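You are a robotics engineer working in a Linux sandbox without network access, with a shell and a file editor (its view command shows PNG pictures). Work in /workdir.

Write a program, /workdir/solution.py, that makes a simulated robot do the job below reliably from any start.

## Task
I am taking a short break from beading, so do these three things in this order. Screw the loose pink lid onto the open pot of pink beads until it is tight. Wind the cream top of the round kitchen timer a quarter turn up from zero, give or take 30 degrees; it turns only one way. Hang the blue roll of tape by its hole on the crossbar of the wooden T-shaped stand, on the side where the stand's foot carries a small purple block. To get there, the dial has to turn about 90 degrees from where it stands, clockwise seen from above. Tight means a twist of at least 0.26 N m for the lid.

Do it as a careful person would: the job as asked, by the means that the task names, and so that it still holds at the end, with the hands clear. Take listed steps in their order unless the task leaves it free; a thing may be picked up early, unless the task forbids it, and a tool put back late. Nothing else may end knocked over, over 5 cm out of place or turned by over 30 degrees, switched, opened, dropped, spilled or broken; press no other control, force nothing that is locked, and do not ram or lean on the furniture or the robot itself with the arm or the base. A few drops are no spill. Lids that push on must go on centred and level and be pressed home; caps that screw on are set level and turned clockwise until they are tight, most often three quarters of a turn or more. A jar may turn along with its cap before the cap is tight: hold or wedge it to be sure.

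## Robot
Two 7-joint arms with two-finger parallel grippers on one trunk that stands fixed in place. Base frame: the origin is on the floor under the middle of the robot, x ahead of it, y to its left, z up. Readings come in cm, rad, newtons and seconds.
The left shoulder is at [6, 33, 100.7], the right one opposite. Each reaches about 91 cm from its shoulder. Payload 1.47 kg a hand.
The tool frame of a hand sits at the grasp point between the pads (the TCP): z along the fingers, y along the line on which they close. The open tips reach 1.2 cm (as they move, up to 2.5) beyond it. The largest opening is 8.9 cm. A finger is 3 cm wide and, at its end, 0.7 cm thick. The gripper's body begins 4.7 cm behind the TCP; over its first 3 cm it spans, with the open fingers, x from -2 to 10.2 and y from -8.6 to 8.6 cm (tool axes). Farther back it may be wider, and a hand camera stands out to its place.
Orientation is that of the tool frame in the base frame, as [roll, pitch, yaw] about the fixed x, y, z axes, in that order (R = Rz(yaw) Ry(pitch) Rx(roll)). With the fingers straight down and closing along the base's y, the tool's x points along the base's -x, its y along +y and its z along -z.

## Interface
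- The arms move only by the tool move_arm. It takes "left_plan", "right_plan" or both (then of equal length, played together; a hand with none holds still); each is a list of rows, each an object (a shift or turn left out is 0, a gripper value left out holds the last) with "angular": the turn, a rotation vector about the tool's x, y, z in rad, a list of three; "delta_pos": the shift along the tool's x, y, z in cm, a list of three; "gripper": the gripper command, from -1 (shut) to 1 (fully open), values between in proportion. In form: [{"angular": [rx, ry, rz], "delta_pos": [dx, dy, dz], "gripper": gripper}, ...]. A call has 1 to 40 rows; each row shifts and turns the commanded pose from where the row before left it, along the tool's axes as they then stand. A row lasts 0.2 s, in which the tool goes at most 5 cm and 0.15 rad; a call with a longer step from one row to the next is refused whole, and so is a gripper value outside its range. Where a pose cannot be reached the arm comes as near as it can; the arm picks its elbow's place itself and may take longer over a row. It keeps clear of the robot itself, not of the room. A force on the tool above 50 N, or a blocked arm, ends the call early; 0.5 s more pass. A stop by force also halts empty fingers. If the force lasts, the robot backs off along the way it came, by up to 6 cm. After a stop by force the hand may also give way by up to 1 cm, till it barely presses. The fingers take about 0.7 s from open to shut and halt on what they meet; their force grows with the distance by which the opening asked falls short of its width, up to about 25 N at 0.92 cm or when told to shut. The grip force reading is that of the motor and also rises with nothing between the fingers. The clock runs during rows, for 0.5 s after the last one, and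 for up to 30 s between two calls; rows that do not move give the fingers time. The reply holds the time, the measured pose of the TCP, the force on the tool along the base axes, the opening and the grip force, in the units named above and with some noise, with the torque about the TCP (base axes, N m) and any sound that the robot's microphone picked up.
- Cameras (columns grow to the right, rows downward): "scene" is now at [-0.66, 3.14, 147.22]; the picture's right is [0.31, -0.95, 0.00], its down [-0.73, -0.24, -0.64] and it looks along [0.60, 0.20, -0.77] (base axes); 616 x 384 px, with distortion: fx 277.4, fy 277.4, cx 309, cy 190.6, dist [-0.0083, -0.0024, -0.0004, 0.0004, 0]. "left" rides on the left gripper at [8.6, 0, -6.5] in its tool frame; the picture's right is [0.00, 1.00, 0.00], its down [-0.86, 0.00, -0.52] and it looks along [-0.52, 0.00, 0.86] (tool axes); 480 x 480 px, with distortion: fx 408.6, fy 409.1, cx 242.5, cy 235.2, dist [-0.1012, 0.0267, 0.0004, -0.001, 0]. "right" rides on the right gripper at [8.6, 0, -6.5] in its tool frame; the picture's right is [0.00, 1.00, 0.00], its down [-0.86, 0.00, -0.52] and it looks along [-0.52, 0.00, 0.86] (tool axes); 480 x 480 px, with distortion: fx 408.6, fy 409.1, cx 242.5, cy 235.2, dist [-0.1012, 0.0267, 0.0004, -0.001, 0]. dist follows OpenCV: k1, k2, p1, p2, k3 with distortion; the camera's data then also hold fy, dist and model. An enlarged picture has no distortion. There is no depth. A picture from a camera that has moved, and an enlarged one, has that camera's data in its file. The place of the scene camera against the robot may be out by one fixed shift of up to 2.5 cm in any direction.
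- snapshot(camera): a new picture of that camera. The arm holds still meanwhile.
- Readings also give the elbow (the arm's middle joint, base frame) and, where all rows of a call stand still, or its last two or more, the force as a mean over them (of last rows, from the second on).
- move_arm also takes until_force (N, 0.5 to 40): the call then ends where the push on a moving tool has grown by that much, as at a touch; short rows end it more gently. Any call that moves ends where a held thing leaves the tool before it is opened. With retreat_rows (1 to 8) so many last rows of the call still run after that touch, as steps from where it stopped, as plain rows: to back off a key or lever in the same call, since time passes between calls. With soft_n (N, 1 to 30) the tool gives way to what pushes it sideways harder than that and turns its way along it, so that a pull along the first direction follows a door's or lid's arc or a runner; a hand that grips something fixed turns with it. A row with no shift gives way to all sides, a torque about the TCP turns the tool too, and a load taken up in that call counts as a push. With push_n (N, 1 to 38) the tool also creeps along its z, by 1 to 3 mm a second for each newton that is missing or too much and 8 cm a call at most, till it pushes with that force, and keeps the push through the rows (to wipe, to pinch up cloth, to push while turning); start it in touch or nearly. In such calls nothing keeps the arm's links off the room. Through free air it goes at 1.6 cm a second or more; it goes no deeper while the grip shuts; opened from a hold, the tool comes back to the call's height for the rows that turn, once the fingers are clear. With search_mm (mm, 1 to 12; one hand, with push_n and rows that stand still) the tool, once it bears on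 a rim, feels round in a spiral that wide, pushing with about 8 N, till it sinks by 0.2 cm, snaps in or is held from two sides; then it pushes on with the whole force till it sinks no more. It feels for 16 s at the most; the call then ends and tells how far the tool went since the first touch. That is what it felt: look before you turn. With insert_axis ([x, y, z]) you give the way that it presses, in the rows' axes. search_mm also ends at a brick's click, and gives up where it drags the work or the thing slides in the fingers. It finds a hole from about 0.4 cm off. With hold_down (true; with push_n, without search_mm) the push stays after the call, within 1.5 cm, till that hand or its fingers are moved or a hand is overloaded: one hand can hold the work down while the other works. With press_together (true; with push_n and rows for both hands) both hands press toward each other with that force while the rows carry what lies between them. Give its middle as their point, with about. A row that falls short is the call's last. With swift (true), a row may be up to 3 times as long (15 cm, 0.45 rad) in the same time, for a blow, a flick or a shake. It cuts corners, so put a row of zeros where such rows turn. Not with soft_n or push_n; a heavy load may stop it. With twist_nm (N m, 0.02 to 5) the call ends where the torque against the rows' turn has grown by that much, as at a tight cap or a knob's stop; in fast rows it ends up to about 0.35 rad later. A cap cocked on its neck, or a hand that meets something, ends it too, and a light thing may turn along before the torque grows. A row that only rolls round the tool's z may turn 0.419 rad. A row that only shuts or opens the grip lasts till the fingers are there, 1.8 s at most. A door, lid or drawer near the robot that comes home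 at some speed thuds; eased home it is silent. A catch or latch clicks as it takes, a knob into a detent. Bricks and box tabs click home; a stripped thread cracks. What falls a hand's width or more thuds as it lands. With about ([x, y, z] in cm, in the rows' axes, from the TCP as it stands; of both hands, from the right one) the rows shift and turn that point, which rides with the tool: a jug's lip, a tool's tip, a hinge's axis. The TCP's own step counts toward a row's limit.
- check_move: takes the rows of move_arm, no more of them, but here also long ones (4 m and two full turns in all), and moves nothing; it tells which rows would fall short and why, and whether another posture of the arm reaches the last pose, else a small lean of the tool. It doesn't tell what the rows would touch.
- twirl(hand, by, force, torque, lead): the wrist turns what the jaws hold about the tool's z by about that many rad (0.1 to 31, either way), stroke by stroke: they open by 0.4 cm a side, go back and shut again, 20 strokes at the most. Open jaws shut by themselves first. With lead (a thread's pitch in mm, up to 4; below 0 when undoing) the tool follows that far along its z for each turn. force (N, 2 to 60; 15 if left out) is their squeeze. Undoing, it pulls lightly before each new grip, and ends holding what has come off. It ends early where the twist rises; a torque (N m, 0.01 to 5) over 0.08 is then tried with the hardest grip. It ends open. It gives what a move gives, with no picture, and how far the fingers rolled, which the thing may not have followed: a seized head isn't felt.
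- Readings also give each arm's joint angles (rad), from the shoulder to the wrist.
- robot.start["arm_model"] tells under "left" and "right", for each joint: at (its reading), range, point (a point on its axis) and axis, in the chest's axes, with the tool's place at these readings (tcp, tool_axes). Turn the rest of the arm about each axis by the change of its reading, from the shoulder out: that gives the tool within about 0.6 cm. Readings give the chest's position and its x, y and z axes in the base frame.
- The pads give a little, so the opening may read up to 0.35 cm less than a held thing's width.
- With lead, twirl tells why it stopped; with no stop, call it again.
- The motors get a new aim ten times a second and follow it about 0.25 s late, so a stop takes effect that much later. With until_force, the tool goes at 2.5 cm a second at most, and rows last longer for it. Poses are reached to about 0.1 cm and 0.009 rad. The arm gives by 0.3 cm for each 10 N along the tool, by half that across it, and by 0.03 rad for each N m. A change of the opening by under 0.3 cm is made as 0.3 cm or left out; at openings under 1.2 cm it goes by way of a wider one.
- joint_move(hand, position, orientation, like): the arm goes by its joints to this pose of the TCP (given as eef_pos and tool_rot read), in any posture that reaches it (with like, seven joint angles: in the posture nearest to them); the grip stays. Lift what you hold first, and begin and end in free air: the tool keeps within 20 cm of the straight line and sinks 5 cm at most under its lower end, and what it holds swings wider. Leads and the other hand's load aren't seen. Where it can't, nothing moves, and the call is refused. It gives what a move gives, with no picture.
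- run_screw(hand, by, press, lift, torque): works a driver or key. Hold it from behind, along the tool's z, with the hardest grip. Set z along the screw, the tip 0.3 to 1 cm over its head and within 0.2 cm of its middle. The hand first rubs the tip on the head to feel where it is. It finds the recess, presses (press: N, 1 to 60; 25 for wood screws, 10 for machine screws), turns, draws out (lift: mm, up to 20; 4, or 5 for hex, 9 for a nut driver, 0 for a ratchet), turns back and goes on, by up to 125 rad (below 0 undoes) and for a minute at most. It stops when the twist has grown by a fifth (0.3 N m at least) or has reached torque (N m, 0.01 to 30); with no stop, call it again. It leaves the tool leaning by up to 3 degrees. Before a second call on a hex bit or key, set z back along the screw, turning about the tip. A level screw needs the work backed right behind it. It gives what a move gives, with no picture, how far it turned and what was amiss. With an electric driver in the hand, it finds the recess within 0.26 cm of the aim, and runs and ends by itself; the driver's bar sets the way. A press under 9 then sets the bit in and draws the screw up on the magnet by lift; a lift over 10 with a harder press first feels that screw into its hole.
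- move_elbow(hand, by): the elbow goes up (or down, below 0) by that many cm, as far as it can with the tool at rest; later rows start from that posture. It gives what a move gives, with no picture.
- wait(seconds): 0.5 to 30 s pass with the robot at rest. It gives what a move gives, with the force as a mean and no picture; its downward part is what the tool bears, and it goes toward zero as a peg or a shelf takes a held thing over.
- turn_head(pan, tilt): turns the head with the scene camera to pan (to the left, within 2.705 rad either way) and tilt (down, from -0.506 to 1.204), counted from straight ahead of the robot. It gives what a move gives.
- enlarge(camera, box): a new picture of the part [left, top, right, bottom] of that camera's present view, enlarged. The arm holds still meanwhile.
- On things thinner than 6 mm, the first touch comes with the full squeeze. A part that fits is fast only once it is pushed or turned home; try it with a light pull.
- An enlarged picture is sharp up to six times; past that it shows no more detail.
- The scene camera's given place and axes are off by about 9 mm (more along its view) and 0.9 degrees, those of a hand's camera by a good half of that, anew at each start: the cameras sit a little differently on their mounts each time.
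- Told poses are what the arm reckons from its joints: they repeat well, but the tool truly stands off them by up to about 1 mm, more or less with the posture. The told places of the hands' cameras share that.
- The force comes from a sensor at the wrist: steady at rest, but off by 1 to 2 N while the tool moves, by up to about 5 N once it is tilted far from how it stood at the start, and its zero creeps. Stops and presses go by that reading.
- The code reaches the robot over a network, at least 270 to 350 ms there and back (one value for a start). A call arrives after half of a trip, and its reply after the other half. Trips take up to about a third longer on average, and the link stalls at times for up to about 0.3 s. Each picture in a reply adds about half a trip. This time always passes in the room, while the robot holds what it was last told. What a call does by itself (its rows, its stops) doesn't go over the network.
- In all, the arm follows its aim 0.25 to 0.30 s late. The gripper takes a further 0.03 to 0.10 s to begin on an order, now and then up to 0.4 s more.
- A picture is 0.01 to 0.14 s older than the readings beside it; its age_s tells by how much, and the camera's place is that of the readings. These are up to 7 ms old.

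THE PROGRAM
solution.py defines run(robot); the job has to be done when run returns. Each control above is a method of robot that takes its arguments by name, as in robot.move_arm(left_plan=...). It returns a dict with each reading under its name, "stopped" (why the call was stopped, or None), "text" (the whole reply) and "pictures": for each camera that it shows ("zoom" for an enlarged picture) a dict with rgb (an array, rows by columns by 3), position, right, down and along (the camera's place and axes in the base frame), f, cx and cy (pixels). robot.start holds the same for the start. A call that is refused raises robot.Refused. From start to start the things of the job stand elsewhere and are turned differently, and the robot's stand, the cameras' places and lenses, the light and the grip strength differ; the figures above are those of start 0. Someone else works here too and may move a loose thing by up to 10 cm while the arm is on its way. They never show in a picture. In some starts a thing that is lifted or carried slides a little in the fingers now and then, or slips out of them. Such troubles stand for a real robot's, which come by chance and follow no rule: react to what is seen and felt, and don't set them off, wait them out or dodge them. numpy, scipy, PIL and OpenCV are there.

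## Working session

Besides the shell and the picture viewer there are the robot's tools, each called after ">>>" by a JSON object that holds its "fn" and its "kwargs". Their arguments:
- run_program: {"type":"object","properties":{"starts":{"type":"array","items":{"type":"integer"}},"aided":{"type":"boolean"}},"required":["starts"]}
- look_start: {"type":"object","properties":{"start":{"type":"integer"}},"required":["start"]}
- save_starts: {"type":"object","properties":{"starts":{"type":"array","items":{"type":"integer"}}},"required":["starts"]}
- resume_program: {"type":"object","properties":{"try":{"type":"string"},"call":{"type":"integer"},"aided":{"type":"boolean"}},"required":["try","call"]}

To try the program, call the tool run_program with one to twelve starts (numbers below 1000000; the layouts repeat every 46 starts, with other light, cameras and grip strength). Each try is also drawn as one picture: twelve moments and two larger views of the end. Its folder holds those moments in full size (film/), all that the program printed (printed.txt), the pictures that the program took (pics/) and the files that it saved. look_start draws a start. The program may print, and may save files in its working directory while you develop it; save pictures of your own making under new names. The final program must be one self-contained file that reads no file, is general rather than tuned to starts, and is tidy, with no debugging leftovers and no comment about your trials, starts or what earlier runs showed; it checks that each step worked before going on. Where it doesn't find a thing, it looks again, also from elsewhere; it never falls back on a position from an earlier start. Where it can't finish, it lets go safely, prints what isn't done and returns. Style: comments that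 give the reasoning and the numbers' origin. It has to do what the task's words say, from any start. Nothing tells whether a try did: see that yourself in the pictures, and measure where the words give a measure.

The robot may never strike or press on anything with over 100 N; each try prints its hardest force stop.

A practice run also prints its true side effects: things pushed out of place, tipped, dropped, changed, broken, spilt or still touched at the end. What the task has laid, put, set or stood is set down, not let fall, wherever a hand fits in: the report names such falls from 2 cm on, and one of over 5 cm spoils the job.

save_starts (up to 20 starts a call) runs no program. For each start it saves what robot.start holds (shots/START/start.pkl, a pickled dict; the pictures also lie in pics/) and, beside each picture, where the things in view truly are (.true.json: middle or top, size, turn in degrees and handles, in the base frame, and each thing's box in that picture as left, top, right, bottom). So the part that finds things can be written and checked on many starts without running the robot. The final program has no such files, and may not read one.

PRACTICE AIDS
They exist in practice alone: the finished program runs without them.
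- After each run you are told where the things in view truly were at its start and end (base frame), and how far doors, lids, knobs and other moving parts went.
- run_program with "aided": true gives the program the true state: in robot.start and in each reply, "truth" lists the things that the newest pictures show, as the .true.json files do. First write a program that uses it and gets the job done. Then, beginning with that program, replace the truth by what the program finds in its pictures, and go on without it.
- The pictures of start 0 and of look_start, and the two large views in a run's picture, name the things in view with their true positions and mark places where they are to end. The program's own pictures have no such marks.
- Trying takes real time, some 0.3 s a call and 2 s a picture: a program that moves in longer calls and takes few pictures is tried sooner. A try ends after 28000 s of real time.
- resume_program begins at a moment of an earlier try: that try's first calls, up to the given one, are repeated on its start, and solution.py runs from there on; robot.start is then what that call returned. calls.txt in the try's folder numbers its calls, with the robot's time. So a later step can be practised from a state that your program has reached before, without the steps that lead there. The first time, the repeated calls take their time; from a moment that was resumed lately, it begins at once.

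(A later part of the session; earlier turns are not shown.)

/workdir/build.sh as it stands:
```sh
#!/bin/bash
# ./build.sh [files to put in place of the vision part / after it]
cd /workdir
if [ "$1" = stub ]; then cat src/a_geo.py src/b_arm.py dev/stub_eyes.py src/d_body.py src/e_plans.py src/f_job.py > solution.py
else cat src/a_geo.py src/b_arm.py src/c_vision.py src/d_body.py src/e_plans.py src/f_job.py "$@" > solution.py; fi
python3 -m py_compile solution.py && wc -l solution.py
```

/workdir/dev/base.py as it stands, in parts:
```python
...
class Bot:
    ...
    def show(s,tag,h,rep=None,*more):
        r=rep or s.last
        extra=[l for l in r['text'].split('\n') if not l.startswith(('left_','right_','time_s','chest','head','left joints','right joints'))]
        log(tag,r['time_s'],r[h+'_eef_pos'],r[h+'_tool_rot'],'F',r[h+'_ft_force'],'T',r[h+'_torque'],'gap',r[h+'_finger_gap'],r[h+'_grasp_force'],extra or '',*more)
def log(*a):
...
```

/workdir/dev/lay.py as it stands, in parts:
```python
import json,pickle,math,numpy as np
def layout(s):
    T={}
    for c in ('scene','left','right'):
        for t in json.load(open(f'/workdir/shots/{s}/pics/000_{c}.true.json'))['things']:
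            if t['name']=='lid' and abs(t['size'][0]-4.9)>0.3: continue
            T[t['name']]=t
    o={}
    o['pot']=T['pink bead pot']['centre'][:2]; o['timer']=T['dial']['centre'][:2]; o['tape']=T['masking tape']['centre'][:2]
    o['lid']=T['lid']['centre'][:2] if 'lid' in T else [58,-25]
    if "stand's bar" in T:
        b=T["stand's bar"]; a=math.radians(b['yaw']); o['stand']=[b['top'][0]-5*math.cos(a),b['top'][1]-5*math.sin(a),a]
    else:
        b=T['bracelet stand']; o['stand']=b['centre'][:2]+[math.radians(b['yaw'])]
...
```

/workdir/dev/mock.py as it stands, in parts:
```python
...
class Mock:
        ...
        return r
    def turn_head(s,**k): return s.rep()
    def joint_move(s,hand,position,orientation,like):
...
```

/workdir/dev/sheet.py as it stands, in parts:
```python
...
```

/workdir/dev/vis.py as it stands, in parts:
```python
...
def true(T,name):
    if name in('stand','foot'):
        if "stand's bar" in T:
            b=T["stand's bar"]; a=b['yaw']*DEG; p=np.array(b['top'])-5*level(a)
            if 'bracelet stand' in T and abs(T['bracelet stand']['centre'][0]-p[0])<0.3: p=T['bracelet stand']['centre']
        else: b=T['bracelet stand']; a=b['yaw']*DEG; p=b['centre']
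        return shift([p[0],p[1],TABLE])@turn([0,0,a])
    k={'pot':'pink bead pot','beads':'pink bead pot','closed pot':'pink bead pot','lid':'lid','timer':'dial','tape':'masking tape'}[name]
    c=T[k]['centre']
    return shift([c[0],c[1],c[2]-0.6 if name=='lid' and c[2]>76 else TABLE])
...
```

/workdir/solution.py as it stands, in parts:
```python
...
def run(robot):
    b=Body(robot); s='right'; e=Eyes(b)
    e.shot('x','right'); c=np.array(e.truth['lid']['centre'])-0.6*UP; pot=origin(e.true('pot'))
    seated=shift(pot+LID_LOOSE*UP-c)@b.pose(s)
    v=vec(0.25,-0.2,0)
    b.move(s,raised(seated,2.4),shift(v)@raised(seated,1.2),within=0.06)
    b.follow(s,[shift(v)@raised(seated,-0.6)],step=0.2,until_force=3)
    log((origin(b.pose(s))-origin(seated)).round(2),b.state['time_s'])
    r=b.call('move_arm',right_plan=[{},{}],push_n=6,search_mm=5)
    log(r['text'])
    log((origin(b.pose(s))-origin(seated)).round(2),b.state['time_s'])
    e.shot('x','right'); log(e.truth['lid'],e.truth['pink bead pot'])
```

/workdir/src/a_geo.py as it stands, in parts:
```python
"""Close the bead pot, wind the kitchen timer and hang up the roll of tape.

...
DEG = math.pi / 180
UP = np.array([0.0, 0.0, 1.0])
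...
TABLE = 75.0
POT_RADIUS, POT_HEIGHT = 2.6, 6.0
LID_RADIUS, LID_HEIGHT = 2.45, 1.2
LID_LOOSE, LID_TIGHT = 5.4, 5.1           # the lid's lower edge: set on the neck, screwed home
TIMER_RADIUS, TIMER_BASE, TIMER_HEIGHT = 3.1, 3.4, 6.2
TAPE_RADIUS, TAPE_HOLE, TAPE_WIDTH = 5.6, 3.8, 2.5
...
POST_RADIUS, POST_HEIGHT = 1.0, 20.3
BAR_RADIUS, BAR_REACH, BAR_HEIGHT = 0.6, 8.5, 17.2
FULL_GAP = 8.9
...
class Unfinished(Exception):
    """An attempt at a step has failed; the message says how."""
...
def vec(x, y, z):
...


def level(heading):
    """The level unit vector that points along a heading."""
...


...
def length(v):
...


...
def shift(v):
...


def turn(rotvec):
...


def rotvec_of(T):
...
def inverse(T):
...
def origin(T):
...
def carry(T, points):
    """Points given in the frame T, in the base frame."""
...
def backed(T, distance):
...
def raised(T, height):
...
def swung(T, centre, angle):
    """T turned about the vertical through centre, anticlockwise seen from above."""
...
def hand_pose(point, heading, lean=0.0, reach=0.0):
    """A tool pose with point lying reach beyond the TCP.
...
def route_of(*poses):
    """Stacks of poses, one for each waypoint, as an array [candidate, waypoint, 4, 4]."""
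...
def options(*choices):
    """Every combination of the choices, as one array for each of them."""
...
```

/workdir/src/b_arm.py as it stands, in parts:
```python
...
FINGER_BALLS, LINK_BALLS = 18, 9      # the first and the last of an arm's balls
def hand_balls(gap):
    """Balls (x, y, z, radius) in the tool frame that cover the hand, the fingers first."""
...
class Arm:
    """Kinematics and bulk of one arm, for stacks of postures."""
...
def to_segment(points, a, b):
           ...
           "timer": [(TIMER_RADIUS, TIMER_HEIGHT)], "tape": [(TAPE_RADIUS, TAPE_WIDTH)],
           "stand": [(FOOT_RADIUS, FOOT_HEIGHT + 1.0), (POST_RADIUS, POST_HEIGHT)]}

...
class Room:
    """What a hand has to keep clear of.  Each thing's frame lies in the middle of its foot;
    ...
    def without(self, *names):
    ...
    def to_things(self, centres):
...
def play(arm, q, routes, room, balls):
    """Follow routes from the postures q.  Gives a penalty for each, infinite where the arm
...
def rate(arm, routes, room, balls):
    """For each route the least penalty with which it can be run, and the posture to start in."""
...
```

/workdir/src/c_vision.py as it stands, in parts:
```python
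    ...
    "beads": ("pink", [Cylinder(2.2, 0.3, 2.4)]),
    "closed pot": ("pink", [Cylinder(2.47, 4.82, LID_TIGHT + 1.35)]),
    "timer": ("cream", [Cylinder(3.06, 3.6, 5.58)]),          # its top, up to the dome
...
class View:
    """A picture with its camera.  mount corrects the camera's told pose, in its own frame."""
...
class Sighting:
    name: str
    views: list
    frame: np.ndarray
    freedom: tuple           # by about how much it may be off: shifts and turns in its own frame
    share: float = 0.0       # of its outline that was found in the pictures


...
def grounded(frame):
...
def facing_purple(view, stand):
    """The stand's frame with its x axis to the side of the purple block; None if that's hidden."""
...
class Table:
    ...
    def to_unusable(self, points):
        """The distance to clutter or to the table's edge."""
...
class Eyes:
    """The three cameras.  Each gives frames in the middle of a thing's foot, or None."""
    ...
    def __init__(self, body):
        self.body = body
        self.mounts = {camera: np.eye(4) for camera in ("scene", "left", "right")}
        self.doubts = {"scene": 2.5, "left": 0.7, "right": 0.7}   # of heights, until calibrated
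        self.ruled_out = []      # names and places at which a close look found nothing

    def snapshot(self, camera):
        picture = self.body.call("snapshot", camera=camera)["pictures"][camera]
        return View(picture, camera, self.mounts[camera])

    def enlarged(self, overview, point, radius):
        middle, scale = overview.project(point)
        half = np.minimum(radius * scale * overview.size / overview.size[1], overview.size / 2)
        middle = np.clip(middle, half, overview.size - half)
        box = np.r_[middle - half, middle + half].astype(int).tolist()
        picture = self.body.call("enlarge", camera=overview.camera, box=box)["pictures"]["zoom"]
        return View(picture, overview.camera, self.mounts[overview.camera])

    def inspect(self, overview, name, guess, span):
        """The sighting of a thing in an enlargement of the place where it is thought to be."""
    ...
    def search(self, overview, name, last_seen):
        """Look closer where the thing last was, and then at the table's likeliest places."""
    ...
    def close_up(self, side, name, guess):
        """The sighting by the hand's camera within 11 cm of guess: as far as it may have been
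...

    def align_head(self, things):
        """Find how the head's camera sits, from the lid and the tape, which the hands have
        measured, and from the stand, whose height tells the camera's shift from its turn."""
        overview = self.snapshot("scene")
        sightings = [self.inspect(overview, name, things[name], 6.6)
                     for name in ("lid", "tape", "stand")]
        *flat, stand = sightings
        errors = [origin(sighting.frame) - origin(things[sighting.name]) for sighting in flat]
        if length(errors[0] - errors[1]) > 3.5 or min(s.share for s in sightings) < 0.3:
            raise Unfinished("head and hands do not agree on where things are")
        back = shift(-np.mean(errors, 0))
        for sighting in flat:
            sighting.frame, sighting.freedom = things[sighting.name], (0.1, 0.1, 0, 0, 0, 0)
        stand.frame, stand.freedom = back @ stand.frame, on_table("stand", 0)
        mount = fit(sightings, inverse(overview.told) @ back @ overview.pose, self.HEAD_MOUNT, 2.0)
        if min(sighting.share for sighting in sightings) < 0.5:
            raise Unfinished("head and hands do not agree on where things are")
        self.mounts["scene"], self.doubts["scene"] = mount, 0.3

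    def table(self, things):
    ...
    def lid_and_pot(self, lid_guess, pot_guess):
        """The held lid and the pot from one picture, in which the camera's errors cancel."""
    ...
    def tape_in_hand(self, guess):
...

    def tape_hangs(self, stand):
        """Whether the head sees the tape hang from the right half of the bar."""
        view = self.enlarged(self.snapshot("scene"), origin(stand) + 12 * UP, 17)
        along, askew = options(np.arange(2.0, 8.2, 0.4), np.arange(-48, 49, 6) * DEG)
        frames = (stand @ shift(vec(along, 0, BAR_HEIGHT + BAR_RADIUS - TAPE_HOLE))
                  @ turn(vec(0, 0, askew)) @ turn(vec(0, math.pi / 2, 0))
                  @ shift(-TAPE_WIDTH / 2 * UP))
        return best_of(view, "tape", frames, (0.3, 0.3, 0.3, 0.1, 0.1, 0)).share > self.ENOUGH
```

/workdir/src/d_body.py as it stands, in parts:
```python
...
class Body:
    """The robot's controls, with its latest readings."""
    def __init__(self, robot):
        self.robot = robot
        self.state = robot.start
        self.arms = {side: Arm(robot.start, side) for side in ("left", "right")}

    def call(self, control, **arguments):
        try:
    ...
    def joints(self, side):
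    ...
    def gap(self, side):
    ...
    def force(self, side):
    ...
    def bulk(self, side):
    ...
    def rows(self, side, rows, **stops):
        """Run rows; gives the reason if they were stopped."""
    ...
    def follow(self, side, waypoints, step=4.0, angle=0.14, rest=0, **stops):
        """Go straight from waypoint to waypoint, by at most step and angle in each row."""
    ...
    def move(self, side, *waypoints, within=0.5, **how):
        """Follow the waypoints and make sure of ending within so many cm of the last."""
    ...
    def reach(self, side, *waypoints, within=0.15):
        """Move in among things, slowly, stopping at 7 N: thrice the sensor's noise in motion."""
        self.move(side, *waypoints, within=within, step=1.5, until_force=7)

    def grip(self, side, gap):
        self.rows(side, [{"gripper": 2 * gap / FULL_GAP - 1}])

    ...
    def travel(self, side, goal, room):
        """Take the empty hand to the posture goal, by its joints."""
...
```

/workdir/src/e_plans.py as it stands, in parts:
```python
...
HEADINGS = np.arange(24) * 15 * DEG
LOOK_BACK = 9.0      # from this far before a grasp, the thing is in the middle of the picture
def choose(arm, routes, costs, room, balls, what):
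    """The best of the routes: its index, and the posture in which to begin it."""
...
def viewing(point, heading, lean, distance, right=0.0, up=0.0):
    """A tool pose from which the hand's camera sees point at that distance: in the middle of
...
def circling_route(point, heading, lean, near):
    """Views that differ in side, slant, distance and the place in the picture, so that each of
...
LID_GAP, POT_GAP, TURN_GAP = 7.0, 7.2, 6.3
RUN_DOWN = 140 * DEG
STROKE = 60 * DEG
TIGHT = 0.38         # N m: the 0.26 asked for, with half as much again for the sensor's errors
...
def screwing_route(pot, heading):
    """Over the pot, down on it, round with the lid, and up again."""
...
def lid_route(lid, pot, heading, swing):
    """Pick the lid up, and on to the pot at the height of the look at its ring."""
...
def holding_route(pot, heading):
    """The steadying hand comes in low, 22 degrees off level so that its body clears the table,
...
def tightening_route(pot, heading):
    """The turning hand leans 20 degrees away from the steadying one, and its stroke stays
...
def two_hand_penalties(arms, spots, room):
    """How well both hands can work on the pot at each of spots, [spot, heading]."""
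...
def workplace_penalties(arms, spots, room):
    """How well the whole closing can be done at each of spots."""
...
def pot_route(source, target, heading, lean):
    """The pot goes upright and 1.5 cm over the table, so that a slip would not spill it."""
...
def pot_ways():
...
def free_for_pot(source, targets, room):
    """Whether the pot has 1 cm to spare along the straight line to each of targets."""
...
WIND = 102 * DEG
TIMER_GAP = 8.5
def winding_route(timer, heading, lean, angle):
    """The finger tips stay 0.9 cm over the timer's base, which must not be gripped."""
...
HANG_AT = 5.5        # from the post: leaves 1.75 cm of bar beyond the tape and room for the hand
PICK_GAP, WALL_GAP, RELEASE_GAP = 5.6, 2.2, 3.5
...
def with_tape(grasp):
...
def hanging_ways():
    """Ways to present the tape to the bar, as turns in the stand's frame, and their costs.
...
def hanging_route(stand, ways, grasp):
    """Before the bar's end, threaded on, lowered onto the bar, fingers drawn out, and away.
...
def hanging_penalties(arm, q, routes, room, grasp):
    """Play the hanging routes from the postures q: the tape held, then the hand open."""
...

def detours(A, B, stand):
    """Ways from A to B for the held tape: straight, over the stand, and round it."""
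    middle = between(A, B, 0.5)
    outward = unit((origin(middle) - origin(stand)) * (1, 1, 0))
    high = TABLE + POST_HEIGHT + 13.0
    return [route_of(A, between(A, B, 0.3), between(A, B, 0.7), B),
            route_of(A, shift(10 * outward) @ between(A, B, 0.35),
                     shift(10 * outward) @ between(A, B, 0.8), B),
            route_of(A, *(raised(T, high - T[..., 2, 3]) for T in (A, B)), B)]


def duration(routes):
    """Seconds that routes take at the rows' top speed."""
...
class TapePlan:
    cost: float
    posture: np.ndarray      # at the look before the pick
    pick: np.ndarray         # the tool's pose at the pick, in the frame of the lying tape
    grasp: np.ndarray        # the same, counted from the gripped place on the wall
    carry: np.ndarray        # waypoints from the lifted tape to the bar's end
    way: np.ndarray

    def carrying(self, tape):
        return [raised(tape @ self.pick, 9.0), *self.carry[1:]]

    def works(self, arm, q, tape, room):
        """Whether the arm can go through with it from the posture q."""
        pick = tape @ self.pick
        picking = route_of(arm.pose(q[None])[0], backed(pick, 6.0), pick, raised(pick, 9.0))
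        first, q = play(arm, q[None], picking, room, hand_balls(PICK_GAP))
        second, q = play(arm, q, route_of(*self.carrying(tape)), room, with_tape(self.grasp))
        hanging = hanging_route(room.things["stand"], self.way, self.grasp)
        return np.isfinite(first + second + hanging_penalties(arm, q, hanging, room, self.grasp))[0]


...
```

```bash
cd /workdir && cat > src/f_job.py <<'EOF'

# --------------------------------------------------------------------------- the job

THINGS = ("stand", "pot", "lid", "timer", "tape")
LOOKOUTS = (("right", 52, -26), ("left", 52, 26), ("right", 72, -14), ("left", 72, 14))


class Job:
    def __init__(self, robot):
        self.body = Body(robot)
        self.eyes = Eyes(self.body)
        self.arms = self.body.arms
        self.things = {}
        self.table = None
        self.lid_on = False
        self.pot_home = None
        self.wound = 0.0
        self.way_back = {}       # for a hand that carries something: waypoints to set it down by

    # ----- keeping track of things

    def room(self, side):
        other = "left" if side == "right" else "right"
        # Until its camera is aligned, the head misplaces things by up to 4 cm.
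        return Room(self.things, self.table, self.body.bulk(other), 0.0 if self.table else 3.0)

    def place(self, name):
        return origin(self.things[name])

    def note(self, name, sighting):
        """Take a sighting as the thing's place, unless it leaves the stand's side unknown."""
        frame = sighting.frame
        if name == "stand":
            frame = facing_purple(sighting.views[0], frame)
            if frame is None and name in self.things:
                flipped = sighting.frame[:, 0] @ self.things[name][:, 0] < 0
                frame = sighting.frame @ turn(vec(0, 0, math.pi * flipped))
        if frame is not None:
            self.things[name] = frame
        return frame is not None

    def find(self, overview, name):
        if name == "lid" and self.lid_on:
            return True
        last_seen = self.things.get(name)
        sighting = self.eyes.search(overview, self.model(name, self.lid_on), last_seen)
        if name == "pot" and not (sighting and sighting.share > Eyes.SURE):
            # After a mishap the lid may be on the pot, or off it, against expectation.
            other = self.eyes.search(overview, self.model(name, not self.lid_on), last_seen)
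            if other and other.share > Eyes.SURE:
                sighting, self.lid_on = other, not self.lid_on
                self.things.pop("lid", None)
        return sighting is not None and self.note(name, sighting)

    @staticmethod
    def model(name, lid_on):
        return "closed pot" if name == "pot" and lid_on else name

    def survey(self, *needed):
        """Look for all things with the head; for needed ones that it misses, also with the
        hands' cameras from high over the table."""
        self.park("left", "right")
        overview = self.eyes.snapshot("scene")
        missing = [name for name in THINGS if not self.find(overview, name) and name in needed]
        heading, lean = options(HEADINGS, np.array([0, 15, 30]) * DEG)
        for side, x, y in LOOKOUTS:
            if not missing:
                return
            views = route_of(viewing(vec(x, y, TABLE), heading, lean, 48.0))
            _, posture = choose(self.arms[side], views, -lean, self.room(side),
                                hand_balls(FULL_GAP), "look from above")
            self.body.travel(side, posture, self.room(side))
            overview = self.eyes.snapshot(side)
            missing = [name for name in missing if not self.find(overview, name)]
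            self.park(side)
        if missing:
            raise Unfinished(f"can't find the {missing[0]}")

    def look(self, side, name):
        """Measure a thing with the hand's camera; gives how far it is from where it was."""
        before = self.place(name)
        sighting = self.eyes.close_up(side, self.model(name, self.lid_on), self.things[name])
        if not (sighting and self.note(name, sighting)):
            raise Unfinished(f"the {name} is not seen where it should be")
        return length(self.place(name) - before)

    # ----- getting about

    def leave_start(self):
        """Nothing is known of the table yet, so both hands go aside at their greatest height."""
        for side, outward in (("left", 1), ("right", -1)):
            start = self.body.pose(side)
            high = raised(start, max(112 - start[2, 3], 0))
            aside = swung(shift(vec(34, 50 * outward, high[2, 3]) - origin(high)) @ high,
                          vec(34, 50 * outward, 0), 0.6 * outward)
            self.body.follow(side, [high, aside])
        # Tilted by 0.9 rad, the head has all of the table within the arms' reach in view.
        self.body.call("turn_head", pan=0.0, tilt=0.9)

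    def park(self, *sides):
        """Take hands out of the head camera's view, beside their own shoulders."""
        for side in sides:
            outward = 1 if side == "left" else -1
            goal = hand_pose(vec(24, 62 * outward, 112), 60 * DEG * outward)
            if length(origin(self.body.pose(side)) - origin(goal)) > 2.0:
                _, posture = choose(self.arms[side], route_of(goal), 0, Room({}),
                                    hand_balls(FULL_GAP), "park")
                posture[6] = np.clip(self.body.joints(side)[6], -2.0, 2.0)
                self.body.travel(side, posture, self.room(side))

    def approach(self, side, name, routes_for, costs, gap, room=None):
        """Go to the start of the best of the routes and look at the thing from there.  Someone
        may have moved it meanwhile, so this goes on until it is seen where the hand is.
        Gives the route's index."""
        arm, balls = self.arms[side], hand_balls(gap)
        for _ in range(4):
            others = (room or self.room(side)).without(name)
            best, posture = choose(arm, routes_for(self.place(name)), costs, others, balls,
                                   f"work on the {name}")
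            if abs(self.body.gap(side) - gap) > 0.3:
                self.body.grip(side, gap)
            self.body.travel(side, posture, self.room(side))
            moved = self.look(side, name)
            onward = route_of(self.body.pose(side), *routes_for(self.place(name))[best])
            if moved < 2.5 and np.isfinite(
                    play(arm, self.body.joints(side)[None], onward, others, balls)[0][0]):
                return best
        raise Unfinished(f"the {name} does not stay in its place")

    def let_go(self):
        """Set down what is carried, open both hands and draw them back."""
        body = self.body
        for side in ("right", "left"):
            way = self.way_back.pop(side, None)
            try:
                if way and body.holds(side):
                    here = origin(body.pose(side))
                    legs = [to_segment(here, origin(A), origin(B)) for A, B in zip(way, way[1:])]
                    body.follow(side, way[np.argmin(legs) + 1:], step=2.5)
                    body.follow(side, [raised(body.pose(side), -10.0)], step=0.5, until_force=4)
            except Unfinished as trouble:
                print(f"While setting down: {trouble}.")
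            if body.holds(side):
                body.grip(side, min(body.gap(side) + 2.0, FULL_GAP))
            if body.pose(side)[2, 3] < TABLE + 10:
                back = backed(body.pose(side), 7.0)
                body.follow(side, [back, raised(back, 3.0)], step=2.0)

    def calibrate(self, side, name, near):
        """Find how the hand's camera sits, from several views of one round thing."""
        heading, lean = options(HEADINGS, (0, 15 * DEG, -15 * DEG))

        def routes_for(place):
            return circling_route(place + UP, heading, lean, near)

        best = self.approach(side, name, routes_for, np.abs(lean), FULL_GAP)
        views = []
        for pose in routes_for(self.place(name))[best]:
            self.body.move(side, pose)
            views.append(self.eyes.snapshot(side))
        self.things[name] = self.eyes.calibrate(side, name, views, self.things[name])
        self.park(side)

    def get_ready(self):
        self.survey("stand", "pot", "lid", "tape")
        self.calibrate("right", "lid", 17.0)
        self.calibrate("left", "tape", 24.0)
        self.eyes.align_head(self.things)
        self.survey("stand", "pot", "lid", "tape")
        self.table = self.eyes.table(self.things)

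    # ----- the pot

    def move_pot(self, target):
        heading, lean, costs = pot_ways()

        def routes_for(place):
            return pot_route(place, target, heading, lean)

        best = self.approach("right", "pot", routes_for, costs, POT_GAP)
        if not free_for_pot(self.place("pot"), target[None], self.room("right").without("pot"))[0]:
            raise Unfinished("the pot's way is not free")
        if self.pot_home is None:
            self.pot_home = self.place("pot").copy()
        _, take, lifted, over, leave, away = routes_for(self.place("pot"))[best]
        self.body.reach("right", take)
        self.body.grasp("right", 2 * POT_RADIUS, "pot")
        self.way_back["right"] = [over, lifted]
        self.body.move("right", lifted, over, step=2.0)
        self.body.follow("right", [raised(leave, -0.3)], step=0.3, until_force=3)
        del self.way_back["right"]
        self.body.grip("right", POT_GAP)
        self.body.move("right", away, step=2.5)
        self.things["pot"] = shift(target)
        if self.look("right", "pot") > 2.0:
            raise Unfinished("the pot does not stand where it was put")

    def make_room(self, here):
        """Move the pot to the nearest good spot unless the work can be done where it stands.
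        here gives the penalty of a spot for the work that comes next."""
        room = Room(self.things, self.table).without("pot")
        source = self.place("pot")
        staying = here(self.arms, source[None], room.without("lid"))[0]
        if staying < 3.0:
            return
        spots = vec(*options(np.arange(30, 72, 2.5), np.arange(-46, 14, 2.5)), TABLE)
        spots = spots[self.table.to_unusable(spots) > POT_RADIUS + 2.5]
        spots = spots[room.to_things(spots) > POT_RADIUS + 3.0]
        spots = spots[free_for_pot(source, spots, room)]
        spots = spots[np.argsort(length(spots - source))]
        costs = np.full(len(spots), np.inf)
        for first in range(0, len(spots), 40):
            some = spots[first:first + 40]
            costs[first:first + 40] = (workplace_penalties(self.arms, some, room.without("lid"))
                                       + 0.1 * length(some - source))
            if costs.min() < 1.5 + 0.1 * length(some[-1] - source):
                break
        if len(spots) and costs.min() < staying:
            self.move_pot(spots[np.argmin(costs)])
        elif not np.isfinite(staying):
            raise Unfinished("there is no place where the hands can work on the pot")

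    def put_lid_on(self):
        body = self.body
        self.make_room(screwing_penalties)
        self.approach("right", "pot", lambda pot: screwing_route(pot, HEADINGS), 0, LID_GAP)
        heading, swing = options(HEADINGS, np.array([0, 45, -45, 90, -90]) * DEG)

        def routes_for(lid):
            return lid_route(lid, self.place("pot"), heading, swing)

        best = self.approach("right", "lid", routes_for, 0.5 * np.abs(swing), LID_GAP,
                             self.room("right").without("pot"))
        _, pick, lifted, view, *_ = routes_for(self.place("lid"))[best]
        body.reach("right", pick, within=0.1)
        body.grasp("right", 2 * LID_RADIUS, "lid")
        in_hand = inverse(body.pose("right")) @ self.things["lid"]
        self.way_back["right"] = [raised(view, 0.5), view, lifted]
        body.move("right", lifted, view)
        self.seat_lid(in_hand, view)
        del self.way_back["right"], self.things["lid"]
        self.lid_on = True

        # The push keeps the pot from spinning: at 14 N the table holds twice the thread's drag.
        seated, pot = body.pose("right"), self.place("pot")
        body.follow("right", [swung(seated, pot, -RUN_DOWN * k / 18) for k in range(1, 19)],
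                    push_n=14)
        body.grip("right", LID_GAP)
        body.move("right", raised(body.pose("right"), LOOK_BACK), step=2.5, within=1.0)
        self.look("right", "pot")

    def seat_lid(self, in_hand, view):
        """Set the held lid on the pot's neck, which takes it only within 1.5 mm of its middle."""
        body = self.body
        for _ in range(3):
            held = body.pose("right")
            lid, pot = self.eyes.lid_and_pot(held @ in_hand, self.things["pot"])
            if pot is None or length(origin(pot) - self.place("pot")) > 2.0:
                raise Unfinished("the pot is not seen where it should be")
            if lid[2, 2] < math.cos(7 * DEG):
                raise Unfinished("the lid has tipped in the fingers")
            self.things["pot"] = pot
            seated = shift(origin(pot) + LID_LOOSE * UP - origin(lid)) @ held
            body.move("right", raised(seated, held[2, 3] - seated[2, 3]), raised(seated, 1.2),
                      within=0.06, step=2.0)
            touched = body.follow("right", [raised(seated, -0.6)], step=0.2, until_force=3)

            # Off centre, it lands on the rim, 0.55 cm too high, and has to feel for the neck.
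            if touched and body.pose("right")[2, 3] > seated[2, 3] + 0.33:
                body.rows("right", [{}, {}], push_n=6, search_mm=5)
            if touched and body.pose("right")[2, 3] < seated[2, 3] + 0.33:
                self.things["pot"] = grounded(body.pose("right") @ inverse(held) @ lid)
                return
            body.move("right", raised(seated, 2.4), view, step=2.0)
        raise Unfinished("the lid does not go onto the neck")

    def tighten_lid(self):
        body = self.body
        self.make_room(lambda *where: two_hand_penalties(*where)[0].min(1))
        self.park("right")
        room = Room(self.things, self.table).without("pot")
        penalties, headings = two_hand_penalties(self.arms, self.place("pot")[None], room)
        heading = headings[self.approach(
            "left", "pot", lambda pot: holding_route(pot, headings), penalties[0], POT_GAP)]
        body.reach("left", *holding_route(self.place("pot"), heading)[0, 1:])
        body.grasp("left", 2 * POT_RADIUS, "pot")

        # The hands are meant to work close together, so only the left arm's links count here.
        centres, radii = body.bulk("left")
        room = Room(self.things, self.table, (centres[-LINK_BALLS:], radii[-LINK_BALLS:]))
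        self.approach("right", "pot", lambda pot: tightening_route(pot, heading), 0, TURN_GAP, room)
        pot = self.place("pot")
        _, first, middle, *_ = tightening_route(pot, heading)[0]
        body.reach("right", first, within=0.12)
        for _ in range(7):
            twist = self.turn_lid(first, pot)
            if twist >= TIGHT:
                break
            body.move("right", middle, first, within=0.12, step=0.5)
        body.move("right", backed(body.pose("right"), LOOK_BACK), step=2.5, within=1.0)
        self.look("right", "pot")
        self.park("right")
        body.grip("left", POT_GAP)
        body.move("left", *holding_route(pot, heading)[0, 1::-1], step=2.5)
        if twist < TIGHT:
            raise Unfinished("the lid has not come tight")

    def turn_lid(self, first, pot):
        """One stroke from the pose first; gives the twist that the lid bore at its end."""
        body = self.body
        unloaded = body.twist("right", pot)
        body.grasp("right", 2 * LID_RADIUS, "lid")
        turned = twist = 0.0
        while turned < STROKE - 0.01 and twist < TIGHT:
            # Once the lid bears, its twist grows by 0.015 N m a degree.
            turned += (10 if twist < 0.1 else 4) * DEG
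            if body.follow("right", [swung(first, pot, -turned)], angle=0.09, rest=2):
                raise Unfinished("the hand met something while turning the lid")
            twist = body.twist("right", pot) - unloaded
        body.grip("right", TURN_GAP)
        return twist

    def close_pot(self):
        self.survey("stand", "pot", "lid")
        if not self.lid_on:
            self.put_lid_on()
        self.tighten_lid()

    def return_pot(self):
        if self.pot_home is not None:
            self.survey("stand", "pot")
            if length(self.place("pot") - self.pot_home) > 2.0:
                self.move_pot(self.pot_home)

    # ----- the timer

    def wind_timer(self):
        self.survey("stand", "timer")
        heading, lean = options(HEADINGS, np.array([0, -12, 12, -24, 24]) * DEG)
        costs = 5 * np.abs(lean)
        while self.wound < WIND - 5 * DEG:
            # One stroke if either arm has room for it, else shorter ones.
            choices = []
            for share, side in itertools.product((1, 2, 3), ("right", "left")):
                angle = min(WIND - self.wound, WIND / share)
                penalty, _ = rate(self.arms[side],
                                  winding_route(self.place("timer"), heading, lean, angle),
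                                  Room(self.things, self.table).without("timer"),
                                  hand_balls(TIMER_GAP))
                choices.append(((penalty + costs).min() + 3 * share, side, angle))
            _, side, angle = min(choices)
            self.park("left" if side == "right" else "right")

            def routes_for(timer):
                return winding_route(timer, heading, lean, angle)

            best = self.approach(side, "timer", routes_for, costs, TIMER_GAP)
            self.body.reach(side, routes_for(self.place("timer"))[best, 1])
            self.turn_dial(side, angle)

    def turn_dial(self, side, angle):
        body, timer = self.body, self.place("timer")
        unloaded = body.force(side)[2]
        body.grasp(side, 2 * TIMER_RADIUS - 0.1, "timer")

        # Unpressed, the whole timer turns along.  The dial takes 0.02 N m, and 3.5 N about
        # balance that, so it is pressed on the table with over twice as much.
        depth = 0.0
        while body.force(side)[2] - unloaded < 8.0:
            if depth > 2.0:
                raise Unfinished("the timer does not bear on the table")
            body.follow(side, [raised(body.pose(side), -0.3)], rest=2)
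            depth += 0.3
        pressed = body.pose(side)
        stopped = body.follow(side, [swung(pressed, timer, -angle * k / 8) for k in range(1, 9)],
                              angle=0.12, rest=2)
        self.wound -= rotvec_of(body.pose(side) @ inverse(pressed))[2]
        body.follow(side, [raised(body.pose(side), depth - 0.1)])
        body.grip(side, TIMER_GAP)
        body.move(side, backed(body.pose(side), 7.0), step=2.5, within=1.0)
        if stopped:
            raise Unfinished("the hand met something while winding")

    # ----- the tape

    def pick_tape(self):
        """Take the tape to the end of the bar; gives the plan by which that was done."""
        body, arm = self.body, self.arms["left"]
        body.grip("left", PICK_GAP)
        for _ in range(3):
            room = self.room("left").without("tape")
            plan = plan_tape(arm, self.things["tape"], room)
            body.travel("left", plan.posture, self.room("left"))
            if self.look("left", "tape") < 2.0 and plan.works(arm, body.joints("left"),
                                                              self.things["tape"], room):
                break
        else:
            raise Unfinished("the tape does not stay in its place")
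        tape = self.things["tape"]
        body.move("left", backed(tape @ plan.pick, 6.0))
        body.reach("left", tape @ plan.pick)
        body.grasp("left", WALL_GAP + 0.1, "tape")
        del self.things["tape"]
        self.way_back["left"] = plan.carrying(tape)[::-1]
        body.move("left", *plan.carrying(tape), step=4.8, angle=0.148)
        return plan

    def put_tape_on_bar(self, plan):
        """Thread the tape on as it now lies in the hand, and onto the bar as that now stands."""
        body, held = self.body, self.body.pose("left")
        grasp = inverse(self.eyes.tape_in_hand(held @ inverse(plan.grasp))) @ held
        sighting = self.eyes.inspect(self.eyes.snapshot("scene"), "stand", self.things["stand"], 11.0)
        if sighting.share > 0.55 and length(origin(sighting.frame) - self.place("stand")) > 1.5:
            self.note("stand", sighting)
        before, threaded, lowered, drawn, away = final_hanging(
            self.arms["left"], body.joints("left"), grasp, self.room("left"))
        self.way_back["left"][:0] = [threaded, before]
        body.move("left", before, within=0.3)
        try:
            body.move("left", threaded, step=1.0, until_force=4)
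            body.follow("left", [raised(lowered, -0.5)], step=0.5, until_force=2.5)
        except Slipped:
            pass        # it may well hang now, so the fingers have to leave it just as carefully
        del self.way_back["left"]
        rest = shift(origin(body.pose("left")) - origin(lowered) + 0.15 * UP)
        body.grip("left", RELEASE_GAP)
        body.move("left", rest @ drawn, rest @ away, step=1.5)

    def hang_tape(self):
        self.park("left", "right")
        if self.eyes.tape_hangs(self.things["stand"]):
            return
        self.survey("stand", "tape")
        heading, lean = options(HEADINGS, np.array([-10, 5, 20]) * DEG)
        self.approach("left", "stand",
                      lambda stand: route_of(viewing(stand + 9 * UP, heading, lean, 34.0)),
                      np.abs(lean + 10 * DEG), FULL_GAP)
        self.put_tape_on_bar(self.pick_tape())
        self.things["hung tape"] = self.things["stand"] @ shift(vec(HANG_AT, 0, 0))
        self.park("left")
        del self.things["hung tape"]
        if not self.eyes.tape_hangs(self.things["stand"]):
            raise Unfinished("the tape is not on the bar")

    def attempt(self, step, what):
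        """Try a step, from a fresh look each time; gives whether it was done."""
        for _ in range(5):
            try:
                step()
                return True
            except Unfinished as trouble:
                print(f"While trying to {what}: {trouble}.")
            try:
                self.let_go()
            except Unfinished as trouble:
                print(f"While letting go: {trouble}.")
        return False


def run(robot):
    job = Job(robot)
    job.attempt(job.leave_start, "clear the view")
    steps = [(job.get_ready, "find the things"), (job.close_pot, "screw the lid tight"),
             (job.return_pot, "put the pot back"), (job.wind_timer, "wind the timer"),
             (job.hang_tape, "hang up the tape")]
    while steps and job.attempt(*steps[0]):
        del steps[0]
    if steps and steps[0][0] == job.close_pot and job.attempt(*steps[1]):
        del steps[1]
    job.attempt(lambda: job.park("right", "left"), "clear the hands")
    print("Not done: " + ", ".join(what for _, what in steps) + "." if steps else "All is done.")
EOF
python3 - <<'EOF'
s=open('src/d_body.py').read()
s=s.replace('''        self.arms = {side: Arm(robot.start, side) for side in ("left", "right")}
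''','''        self.arms = {side: Arm(robot.start, side) for side in ("left", "right")}
        self.shut = {"left": False, "right": False}
''')
s=s.replace('''    def grip(self, side, gap):
''','''    def holds(self, side):
        return self.shut[side] and self.gap(side) > 0.8

    def grip(self, side, gap):
        self.shut[side] = gap == 0.0
''')
open('src/d_body.py','w').write(s)
s=open('src/b_arm.py').read()
s=s.replace('''(POST_RADIUS, POST_HEIGHT)]}''','''(POST_RADIUS, POST_HEIGHT)],
           "hung tape": [(TAPE_RADIUS - 1.0, BAR_HEIGHT + 2.5)]}''')
open('src/b_arm.py','w').write(s)
s=open('src/e_plans.py').read()
s=s.replace('''def detours(''','''def final_hanging(arm, q, grasp, room):
    """The best hanging route for an arm that holds the tape near the bar's end, in posture q."""
    here, (ways, costs) = arm.pose(q[None])[0], hanging_ways()
    routes = hanging_route(room.things["stand"], ways, grasp)
    leads = route_of(here, routes[:, 0])
    near = np.argsort(duration(leads))[:60]
    leading, q = play(arm, np.tile(q, (len(near), 1)), leads[near], room, with_tape(grasp))
    total = (leading + hanging_penalties(arm, q, routes[near], room, grasp) + costs[near]
             + 2 * duration(leads[near]))
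    if not np.isfinite(total.min()):
        raise Unfinished("found no way to thread the tape as it is held")
    return routes[near[np.argmin(total)]]


def detours(''')
s=s.replace("    way: np.ndarray\n\n    def carrying","    way: np.ndarray          # one of hanging_ways\n\n    def carrying")
open('src/e_plans.py','w').write(s)
EOF
cat > dev/spy.py <<'EOF'


# ---- dev only
import pickle, os
_S=dict(truth={},n=0,now={},body=None)
def log(*a):
    with open('log.txt','a') as f: print('%4.0f'%(_S['body'].state['time_s'] if _S['body'] else 0),*a,file=f)
_print=print
def print(*a): log('PRINT',*a); _print(*a)
np.set_printoptions(precision=2,suppress=True,linewidth=170)
def _take(rep):
    now={}
    for t in rep.get('truth',[]) or []:
        if t['name']=='lid' and abs(t['size'][0]-4.9)>0.3: continue
        now[t['name']]=t
    _S['truth'].update(now); _S['now']=now
def _true(name):
    T=_S['truth']
    try:
        if name=='stand':
            b=T["stand's bar"]; a=b['yaw']*DEG; p=np.array(b['top'])-5*level(a); return shift([p[0],p[1],TABLE])@turn([0,0,a])
        c=T[{'pot':'pink bead pot','closed pot':'pink bead pot','lid':'lid','timer':'dial','tape':'masking tape'}[name]]['centre']
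        return shift([c[0],c[1],c[2]-0.6 if name=='lid' else TABLE])
    except KeyError: return shift([0,0,0.])
def _wrap(cls,name,after):
    f=getattr(cls,name)
    def g(s,*a,**k):
        r=f(s,*a,**k); after(s,r,*a,**k); return r
    setattr(cls,name,g)
def _call(s,r,control,**k):
    _S['body']=s; _S['n']+=1
    if r.get('pictures'): _take(r)
    if r.get('stopped'): log('  stop',control,str(r['stopped'])[:70],{x:y for x,y in k.items() if 'plan' not in x})
    for l in r.get('text','').split('\n'):
        if any(w in l for w in ('sound','heard','microphone','click','thud','tick','crack')): log('  SOUND',l[:120])
_wrap(Body,'call',_call)
def _shot(s,v,*a):
    v.n=_S['n']; side=v.camera
    pickle.dump(dict(rgb=np.clip(v.rgb,0,255).astype(np.uint8),pic=_S['pic'],cam=side,mount=s.mounts[side],truth=_S['truth'],now=_S['now'],tool=None if side=='scene' else s.body.pose(side)) if 0 else dict(pic=_S['pic'],cam=side,mount=s.mounts[side],truth=_S['truth'],now=_S['now'],tool=None if side=='scene' else s.body.pose(side)),open('p%03d_%s.pkl'%(v.n,side),'wb'))
_vi=View.__init__
def _vi2(s,picture,*a): _S['pic']=picture; _vi(s,picture,*a)
View.__init__=_vi2
_wrap(Eyes,'snapshot',_shot); _wrap(Eyes,'enlarged',_shot)
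_measure=measure
def measure(view,name,guess,span,doubt):
    s=_measure(view,name,guess,span,doubt); T=_true(name); e=(origin(s.frame)-origin(T))[:2]
    log('  see',view.n,view.camera,name.replace(' ','_'),'%.2f'%s.share,e,'moved %.1f'%length((origin(s.frame)-origin(guess))[:2]),'yaw %.0f'%((rotvec_of(inverse(T)@s.frame)[2]/DEG+90)%180-90) if name=='stand' else '')
    return s
_wrap(Job,'note',lambda s,r,name,si: name=='stand' and r and (s.things['stand'][:,0]@_true('stand')[:,0]<0) and log('WRONG SIDE'))
_wrap(Eyes,'calibrate',lambda s,r,side,name,*a: log('calib',side,origin(r)-origin(_true(name)),origin(s.mounts[side]),rotvec_of(s.mounts[side])/DEG))
_wrap(Eyes,'align_head',lambda s,r,*a: log('align',origin(s.mounts['scene']),rotvec_of(s.mounts['scene'])/DEG))
_wrap(Eyes,'table',lambda s,r,things: pickle.dump((r.from_clutter.astype(np.float16),r.from_unusable.astype(np.float16),things),open('table.pkl','wb')))
def _held(s,r,view,name,guess,tips):
    t=_S['truth'].get({'lid':'lid','tape':'masking tape'}[name],{}); h=(0.6 if name=='lid' else 1.25)*UP[None]
    log('held',view.n,name,'%.2f'%r.share,'slid',carry(r.frame,h)[0]-carry(guess,h)[0],'tipped %.1f'%(np.arccos(min(1,r.frame[:,2]@guess[:,2]))/DEG),'err',carry(r.frame,h)[0]-t.get('centre',0),'tilt %.1f true'%(np.arccos(abs(r.frame[2,2]))/DEG),t.get('tilt'))
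_wrap(Eyes,'held',_held)
_best=best_of
def best_of(view,name,frames,freedom,margin=0.5):
    r=_best(view,name,frames,freedom,margin); _S['best']=r; return r
_wrap(Eyes,'tape_hangs',lambda s,r,stand: log('hangs',_S['n'],r,'%.2f'%_S['best'].share,carry(inverse(stand),np.array([_S['truth'].get('masking tape',{}).get('centre',[0,0,0])]))[0]))
def _rows(s,r,side,rows,**k):
    if 'search_mm' in k: log('SEARCH',r)
    if 'push_n' in k or 'until_force' in k and k['until_force']<4: log('  at',side,origin(s.pose(side)),k)
_wrap(Body,'rows',_rows)
_wrap(Body,'grasp',lambda s,r,side,w,name: log('grasp',side,name,s.gap(side),s.state[side+'_grasp_force']))
_tw=Body.twist
def _tw2(s,side,c):
    r=_tw(s,side,c); _S.setdefault('tw',[]).append(round(float(r),2)); return r
Body.twist=_tw2
_wrap(Job,'turn_lid',lambda s,r,*a: log('stroke',_S.pop('tw'),s.body.force('right')))
_wrap(Job,'turn_dial',lambda s,r,side,a: log('wound',side,round(s.wound/DEG)))
_wrap(Job,'move_pot',lambda s,r,t: log('POT MOVED',t,'home',s.pot_home))
_wrap(Job,'put_lid_on',lambda s,r: log('lid on; pot yaw',_S['truth']['pink bead pot']['yaw'] if _S['truth'] else 0))
_wrap(Job,'attempt',lambda s,r,step,what: log('==',what,r,{k:_S['truth'][k].get('yaw') for k in ('pink bead pot','kitchen timer') if k in _S['truth']},_S['truth'].get('dial',{}).get('now')))
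_plan=plan_tape
def plan_tape(*a):
    p=_plan(*a); log('tape plan %.1f'%p.cost); return p
EOF
./build.sh dev/spy.py
```

```text
1825 solution.py
```

>>> {"fn": "run_program", "kwargs": {"starts": [7], "aided": true}}

```text
start 7: the program crashed; ended at 8 s after 3 calls; force stops 0; side effects: none; picture: runs/022_start7/film.png
truly, at the start (base frame, cm): pink bead pot middle [54.7, -14.2, 78.0], turned -120.0 degrees; dial middle [72.0, -9.7, 79.8], turned to 0.0 degrees (shut 0.0, open 355.0); masking tape middle [59.1, 27.7, 76.2], turned -68.0 degrees; stand's bar top [65.5, 5.2, 92.8], turned -36.0 degrees; bracelet stand middle [61.4, 8.1, 85.1], turned -36.0 degrees; lid middle [53.0, -25.0, 75.6], turned -90.0 degrees; loom base middle [64.7, 7.8, 76.8], turned -36.0 degrees; loose blue loom band middle [69.9, -21.0, 75.1]; loose blue loom band middle [69.4, -17.2, 75.1]
truly, at the end (base frame, cm): pink bead pot middle [54.7, -14.2, 78.0], turned -120.0 degrees; dial middle [72.0, -9.7, 79.8], turned to 0.0 degrees (shut 0.0, open 355.0); masking tape middle [59.1, 27.7, 76.2], turned -68.0 degrees; stand's bar top [65.5, 5.2, 92.8], turned -36.0 degrees
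truly, parts that move: dial turns from 0 (shut) to 355 (open) degrees: 0 at the start, 0 to 0 on the way, 0 at the end
Traceback (most recent call last):
  File "solution.py", line 1739, in run
    job.attempt(job.leave_start, "clear the view")
    ~~~~~~~~~~~^^^^^^^^^^^^^^^^^^^^^^^^^^^^^^^^^^^
  File "solution.py", line 1776, in g
    r=f(s,*a,**k); after(s,r,*a,**k); return r
                   ~~~~~^^^^^^^^^^^^
  File "solution.py", line 1822, in <lambda>
    _wrap(Job,'attempt',lambda s,r,step,what: log('==',what,r,{k:_S['truth'][k].get('yaw') for k in ('pink bead pot','kitchen timer') if k in _S['truth']},_S['truth'].get('dial',{}).get('now')))
                                              ~~~^^^^^^^^^^^^^^^^^^^^^^^^^^^^^^^^^^^^^^^^^^^^^^^^^^^^^^^^^^^^^^^^^^^^^^^^^^^^^^^^^^^^^^^^^^^^^^^^^^^^^^^^^^^^^^^^^^^^^^^^^^^^^^^^^^^^^^^^^^^^^^^^
  File "solution.py", line 1755, in log
    with open('log.txt','a') as f: print('%4.0f'%(_S['body'].state['time_s'] if _S['body'] else 0),*a,file=f)
                                   ~~~~~^^^^^^^^^^^^^^^^^^^^^^^^^^^^^^^^^^^^^^^^^^^^^^^^^^^^^^^^^^^^^^^^^^^^^
TypeError: print() got an unexpected keyword argument 'file'
```

```bash
cd /workdir && sed -i "s/as f: print('%4.0f'/as f: _print('%4.0f'/" dev/spy.py && ./build.sh dev/spy.py
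```

```text
1825 solution.py
```

>>> {"fn": "run_program", "kwargs": {"starts": [7], "aided": true}}

```text
start 7: the program ran to its end; ended at 396 s after 237 calls; force stops 0; side effects: none; picture: runs/023_start7/film.png
truly, at the start (base frame, cm): pink bead pot middle [54.7, -14.2, 78.0], turned -120.0 degrees; dial middle [72.0, -9.7, 79.8], turned to 0.0 degrees (shut 0.0, open 355.0); masking tape middle [59.1, 27.7, 76.2], turned -68.0 degrees; stand's bar top [65.5, 5.2, 92.8], turned -36.0 degrees; bracelet stand middle [61.4, 8.1, 85.1], turned -36.0 degrees; lid middle [53.0, -25.0, 75.6], turned -90.0 degrees; loom base middle [64.7, 7.8, 76.8], turned -36.0 degrees; loose blue loom band middle [69.9, -21.0, 75.1]; loose blue loom band middle [69.4, -17.2, 75.1]
truly, at the end (base frame, cm): pink bead pot middle [54.8, -13.6, 78.0], turned 138.0 degrees; dial middle [72.0, -9.5, 79.8], turned to 92.7 degrees (shut 0.0, open 355.0); masking tape middle [66.1, 4.8, 89.0], turned -153.0 degrees; stand's bar top [65.5, 5.2, 92.8], turned -35.0 degrees
truly, parts that move: dial turns from 0 (shut) to 355 (open) degrees: 0 at the start, 0 to 100.5 on the way, 92.7 at the end; tool drawer slides from 0 (shut) to 280 (open) mm: 0 at the start, 0 to 0 on the way, 0 at the end; band drawer slides from 0 (shut) to 280 (open) mm: 0 at the start, 0 to 0 on the way, 0 at the end
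While trying to screw the lid tight: the lid has tipped in the fingers.
While trying to screw the lid tight: the lid has tipped in the fingers.
All is done.
```

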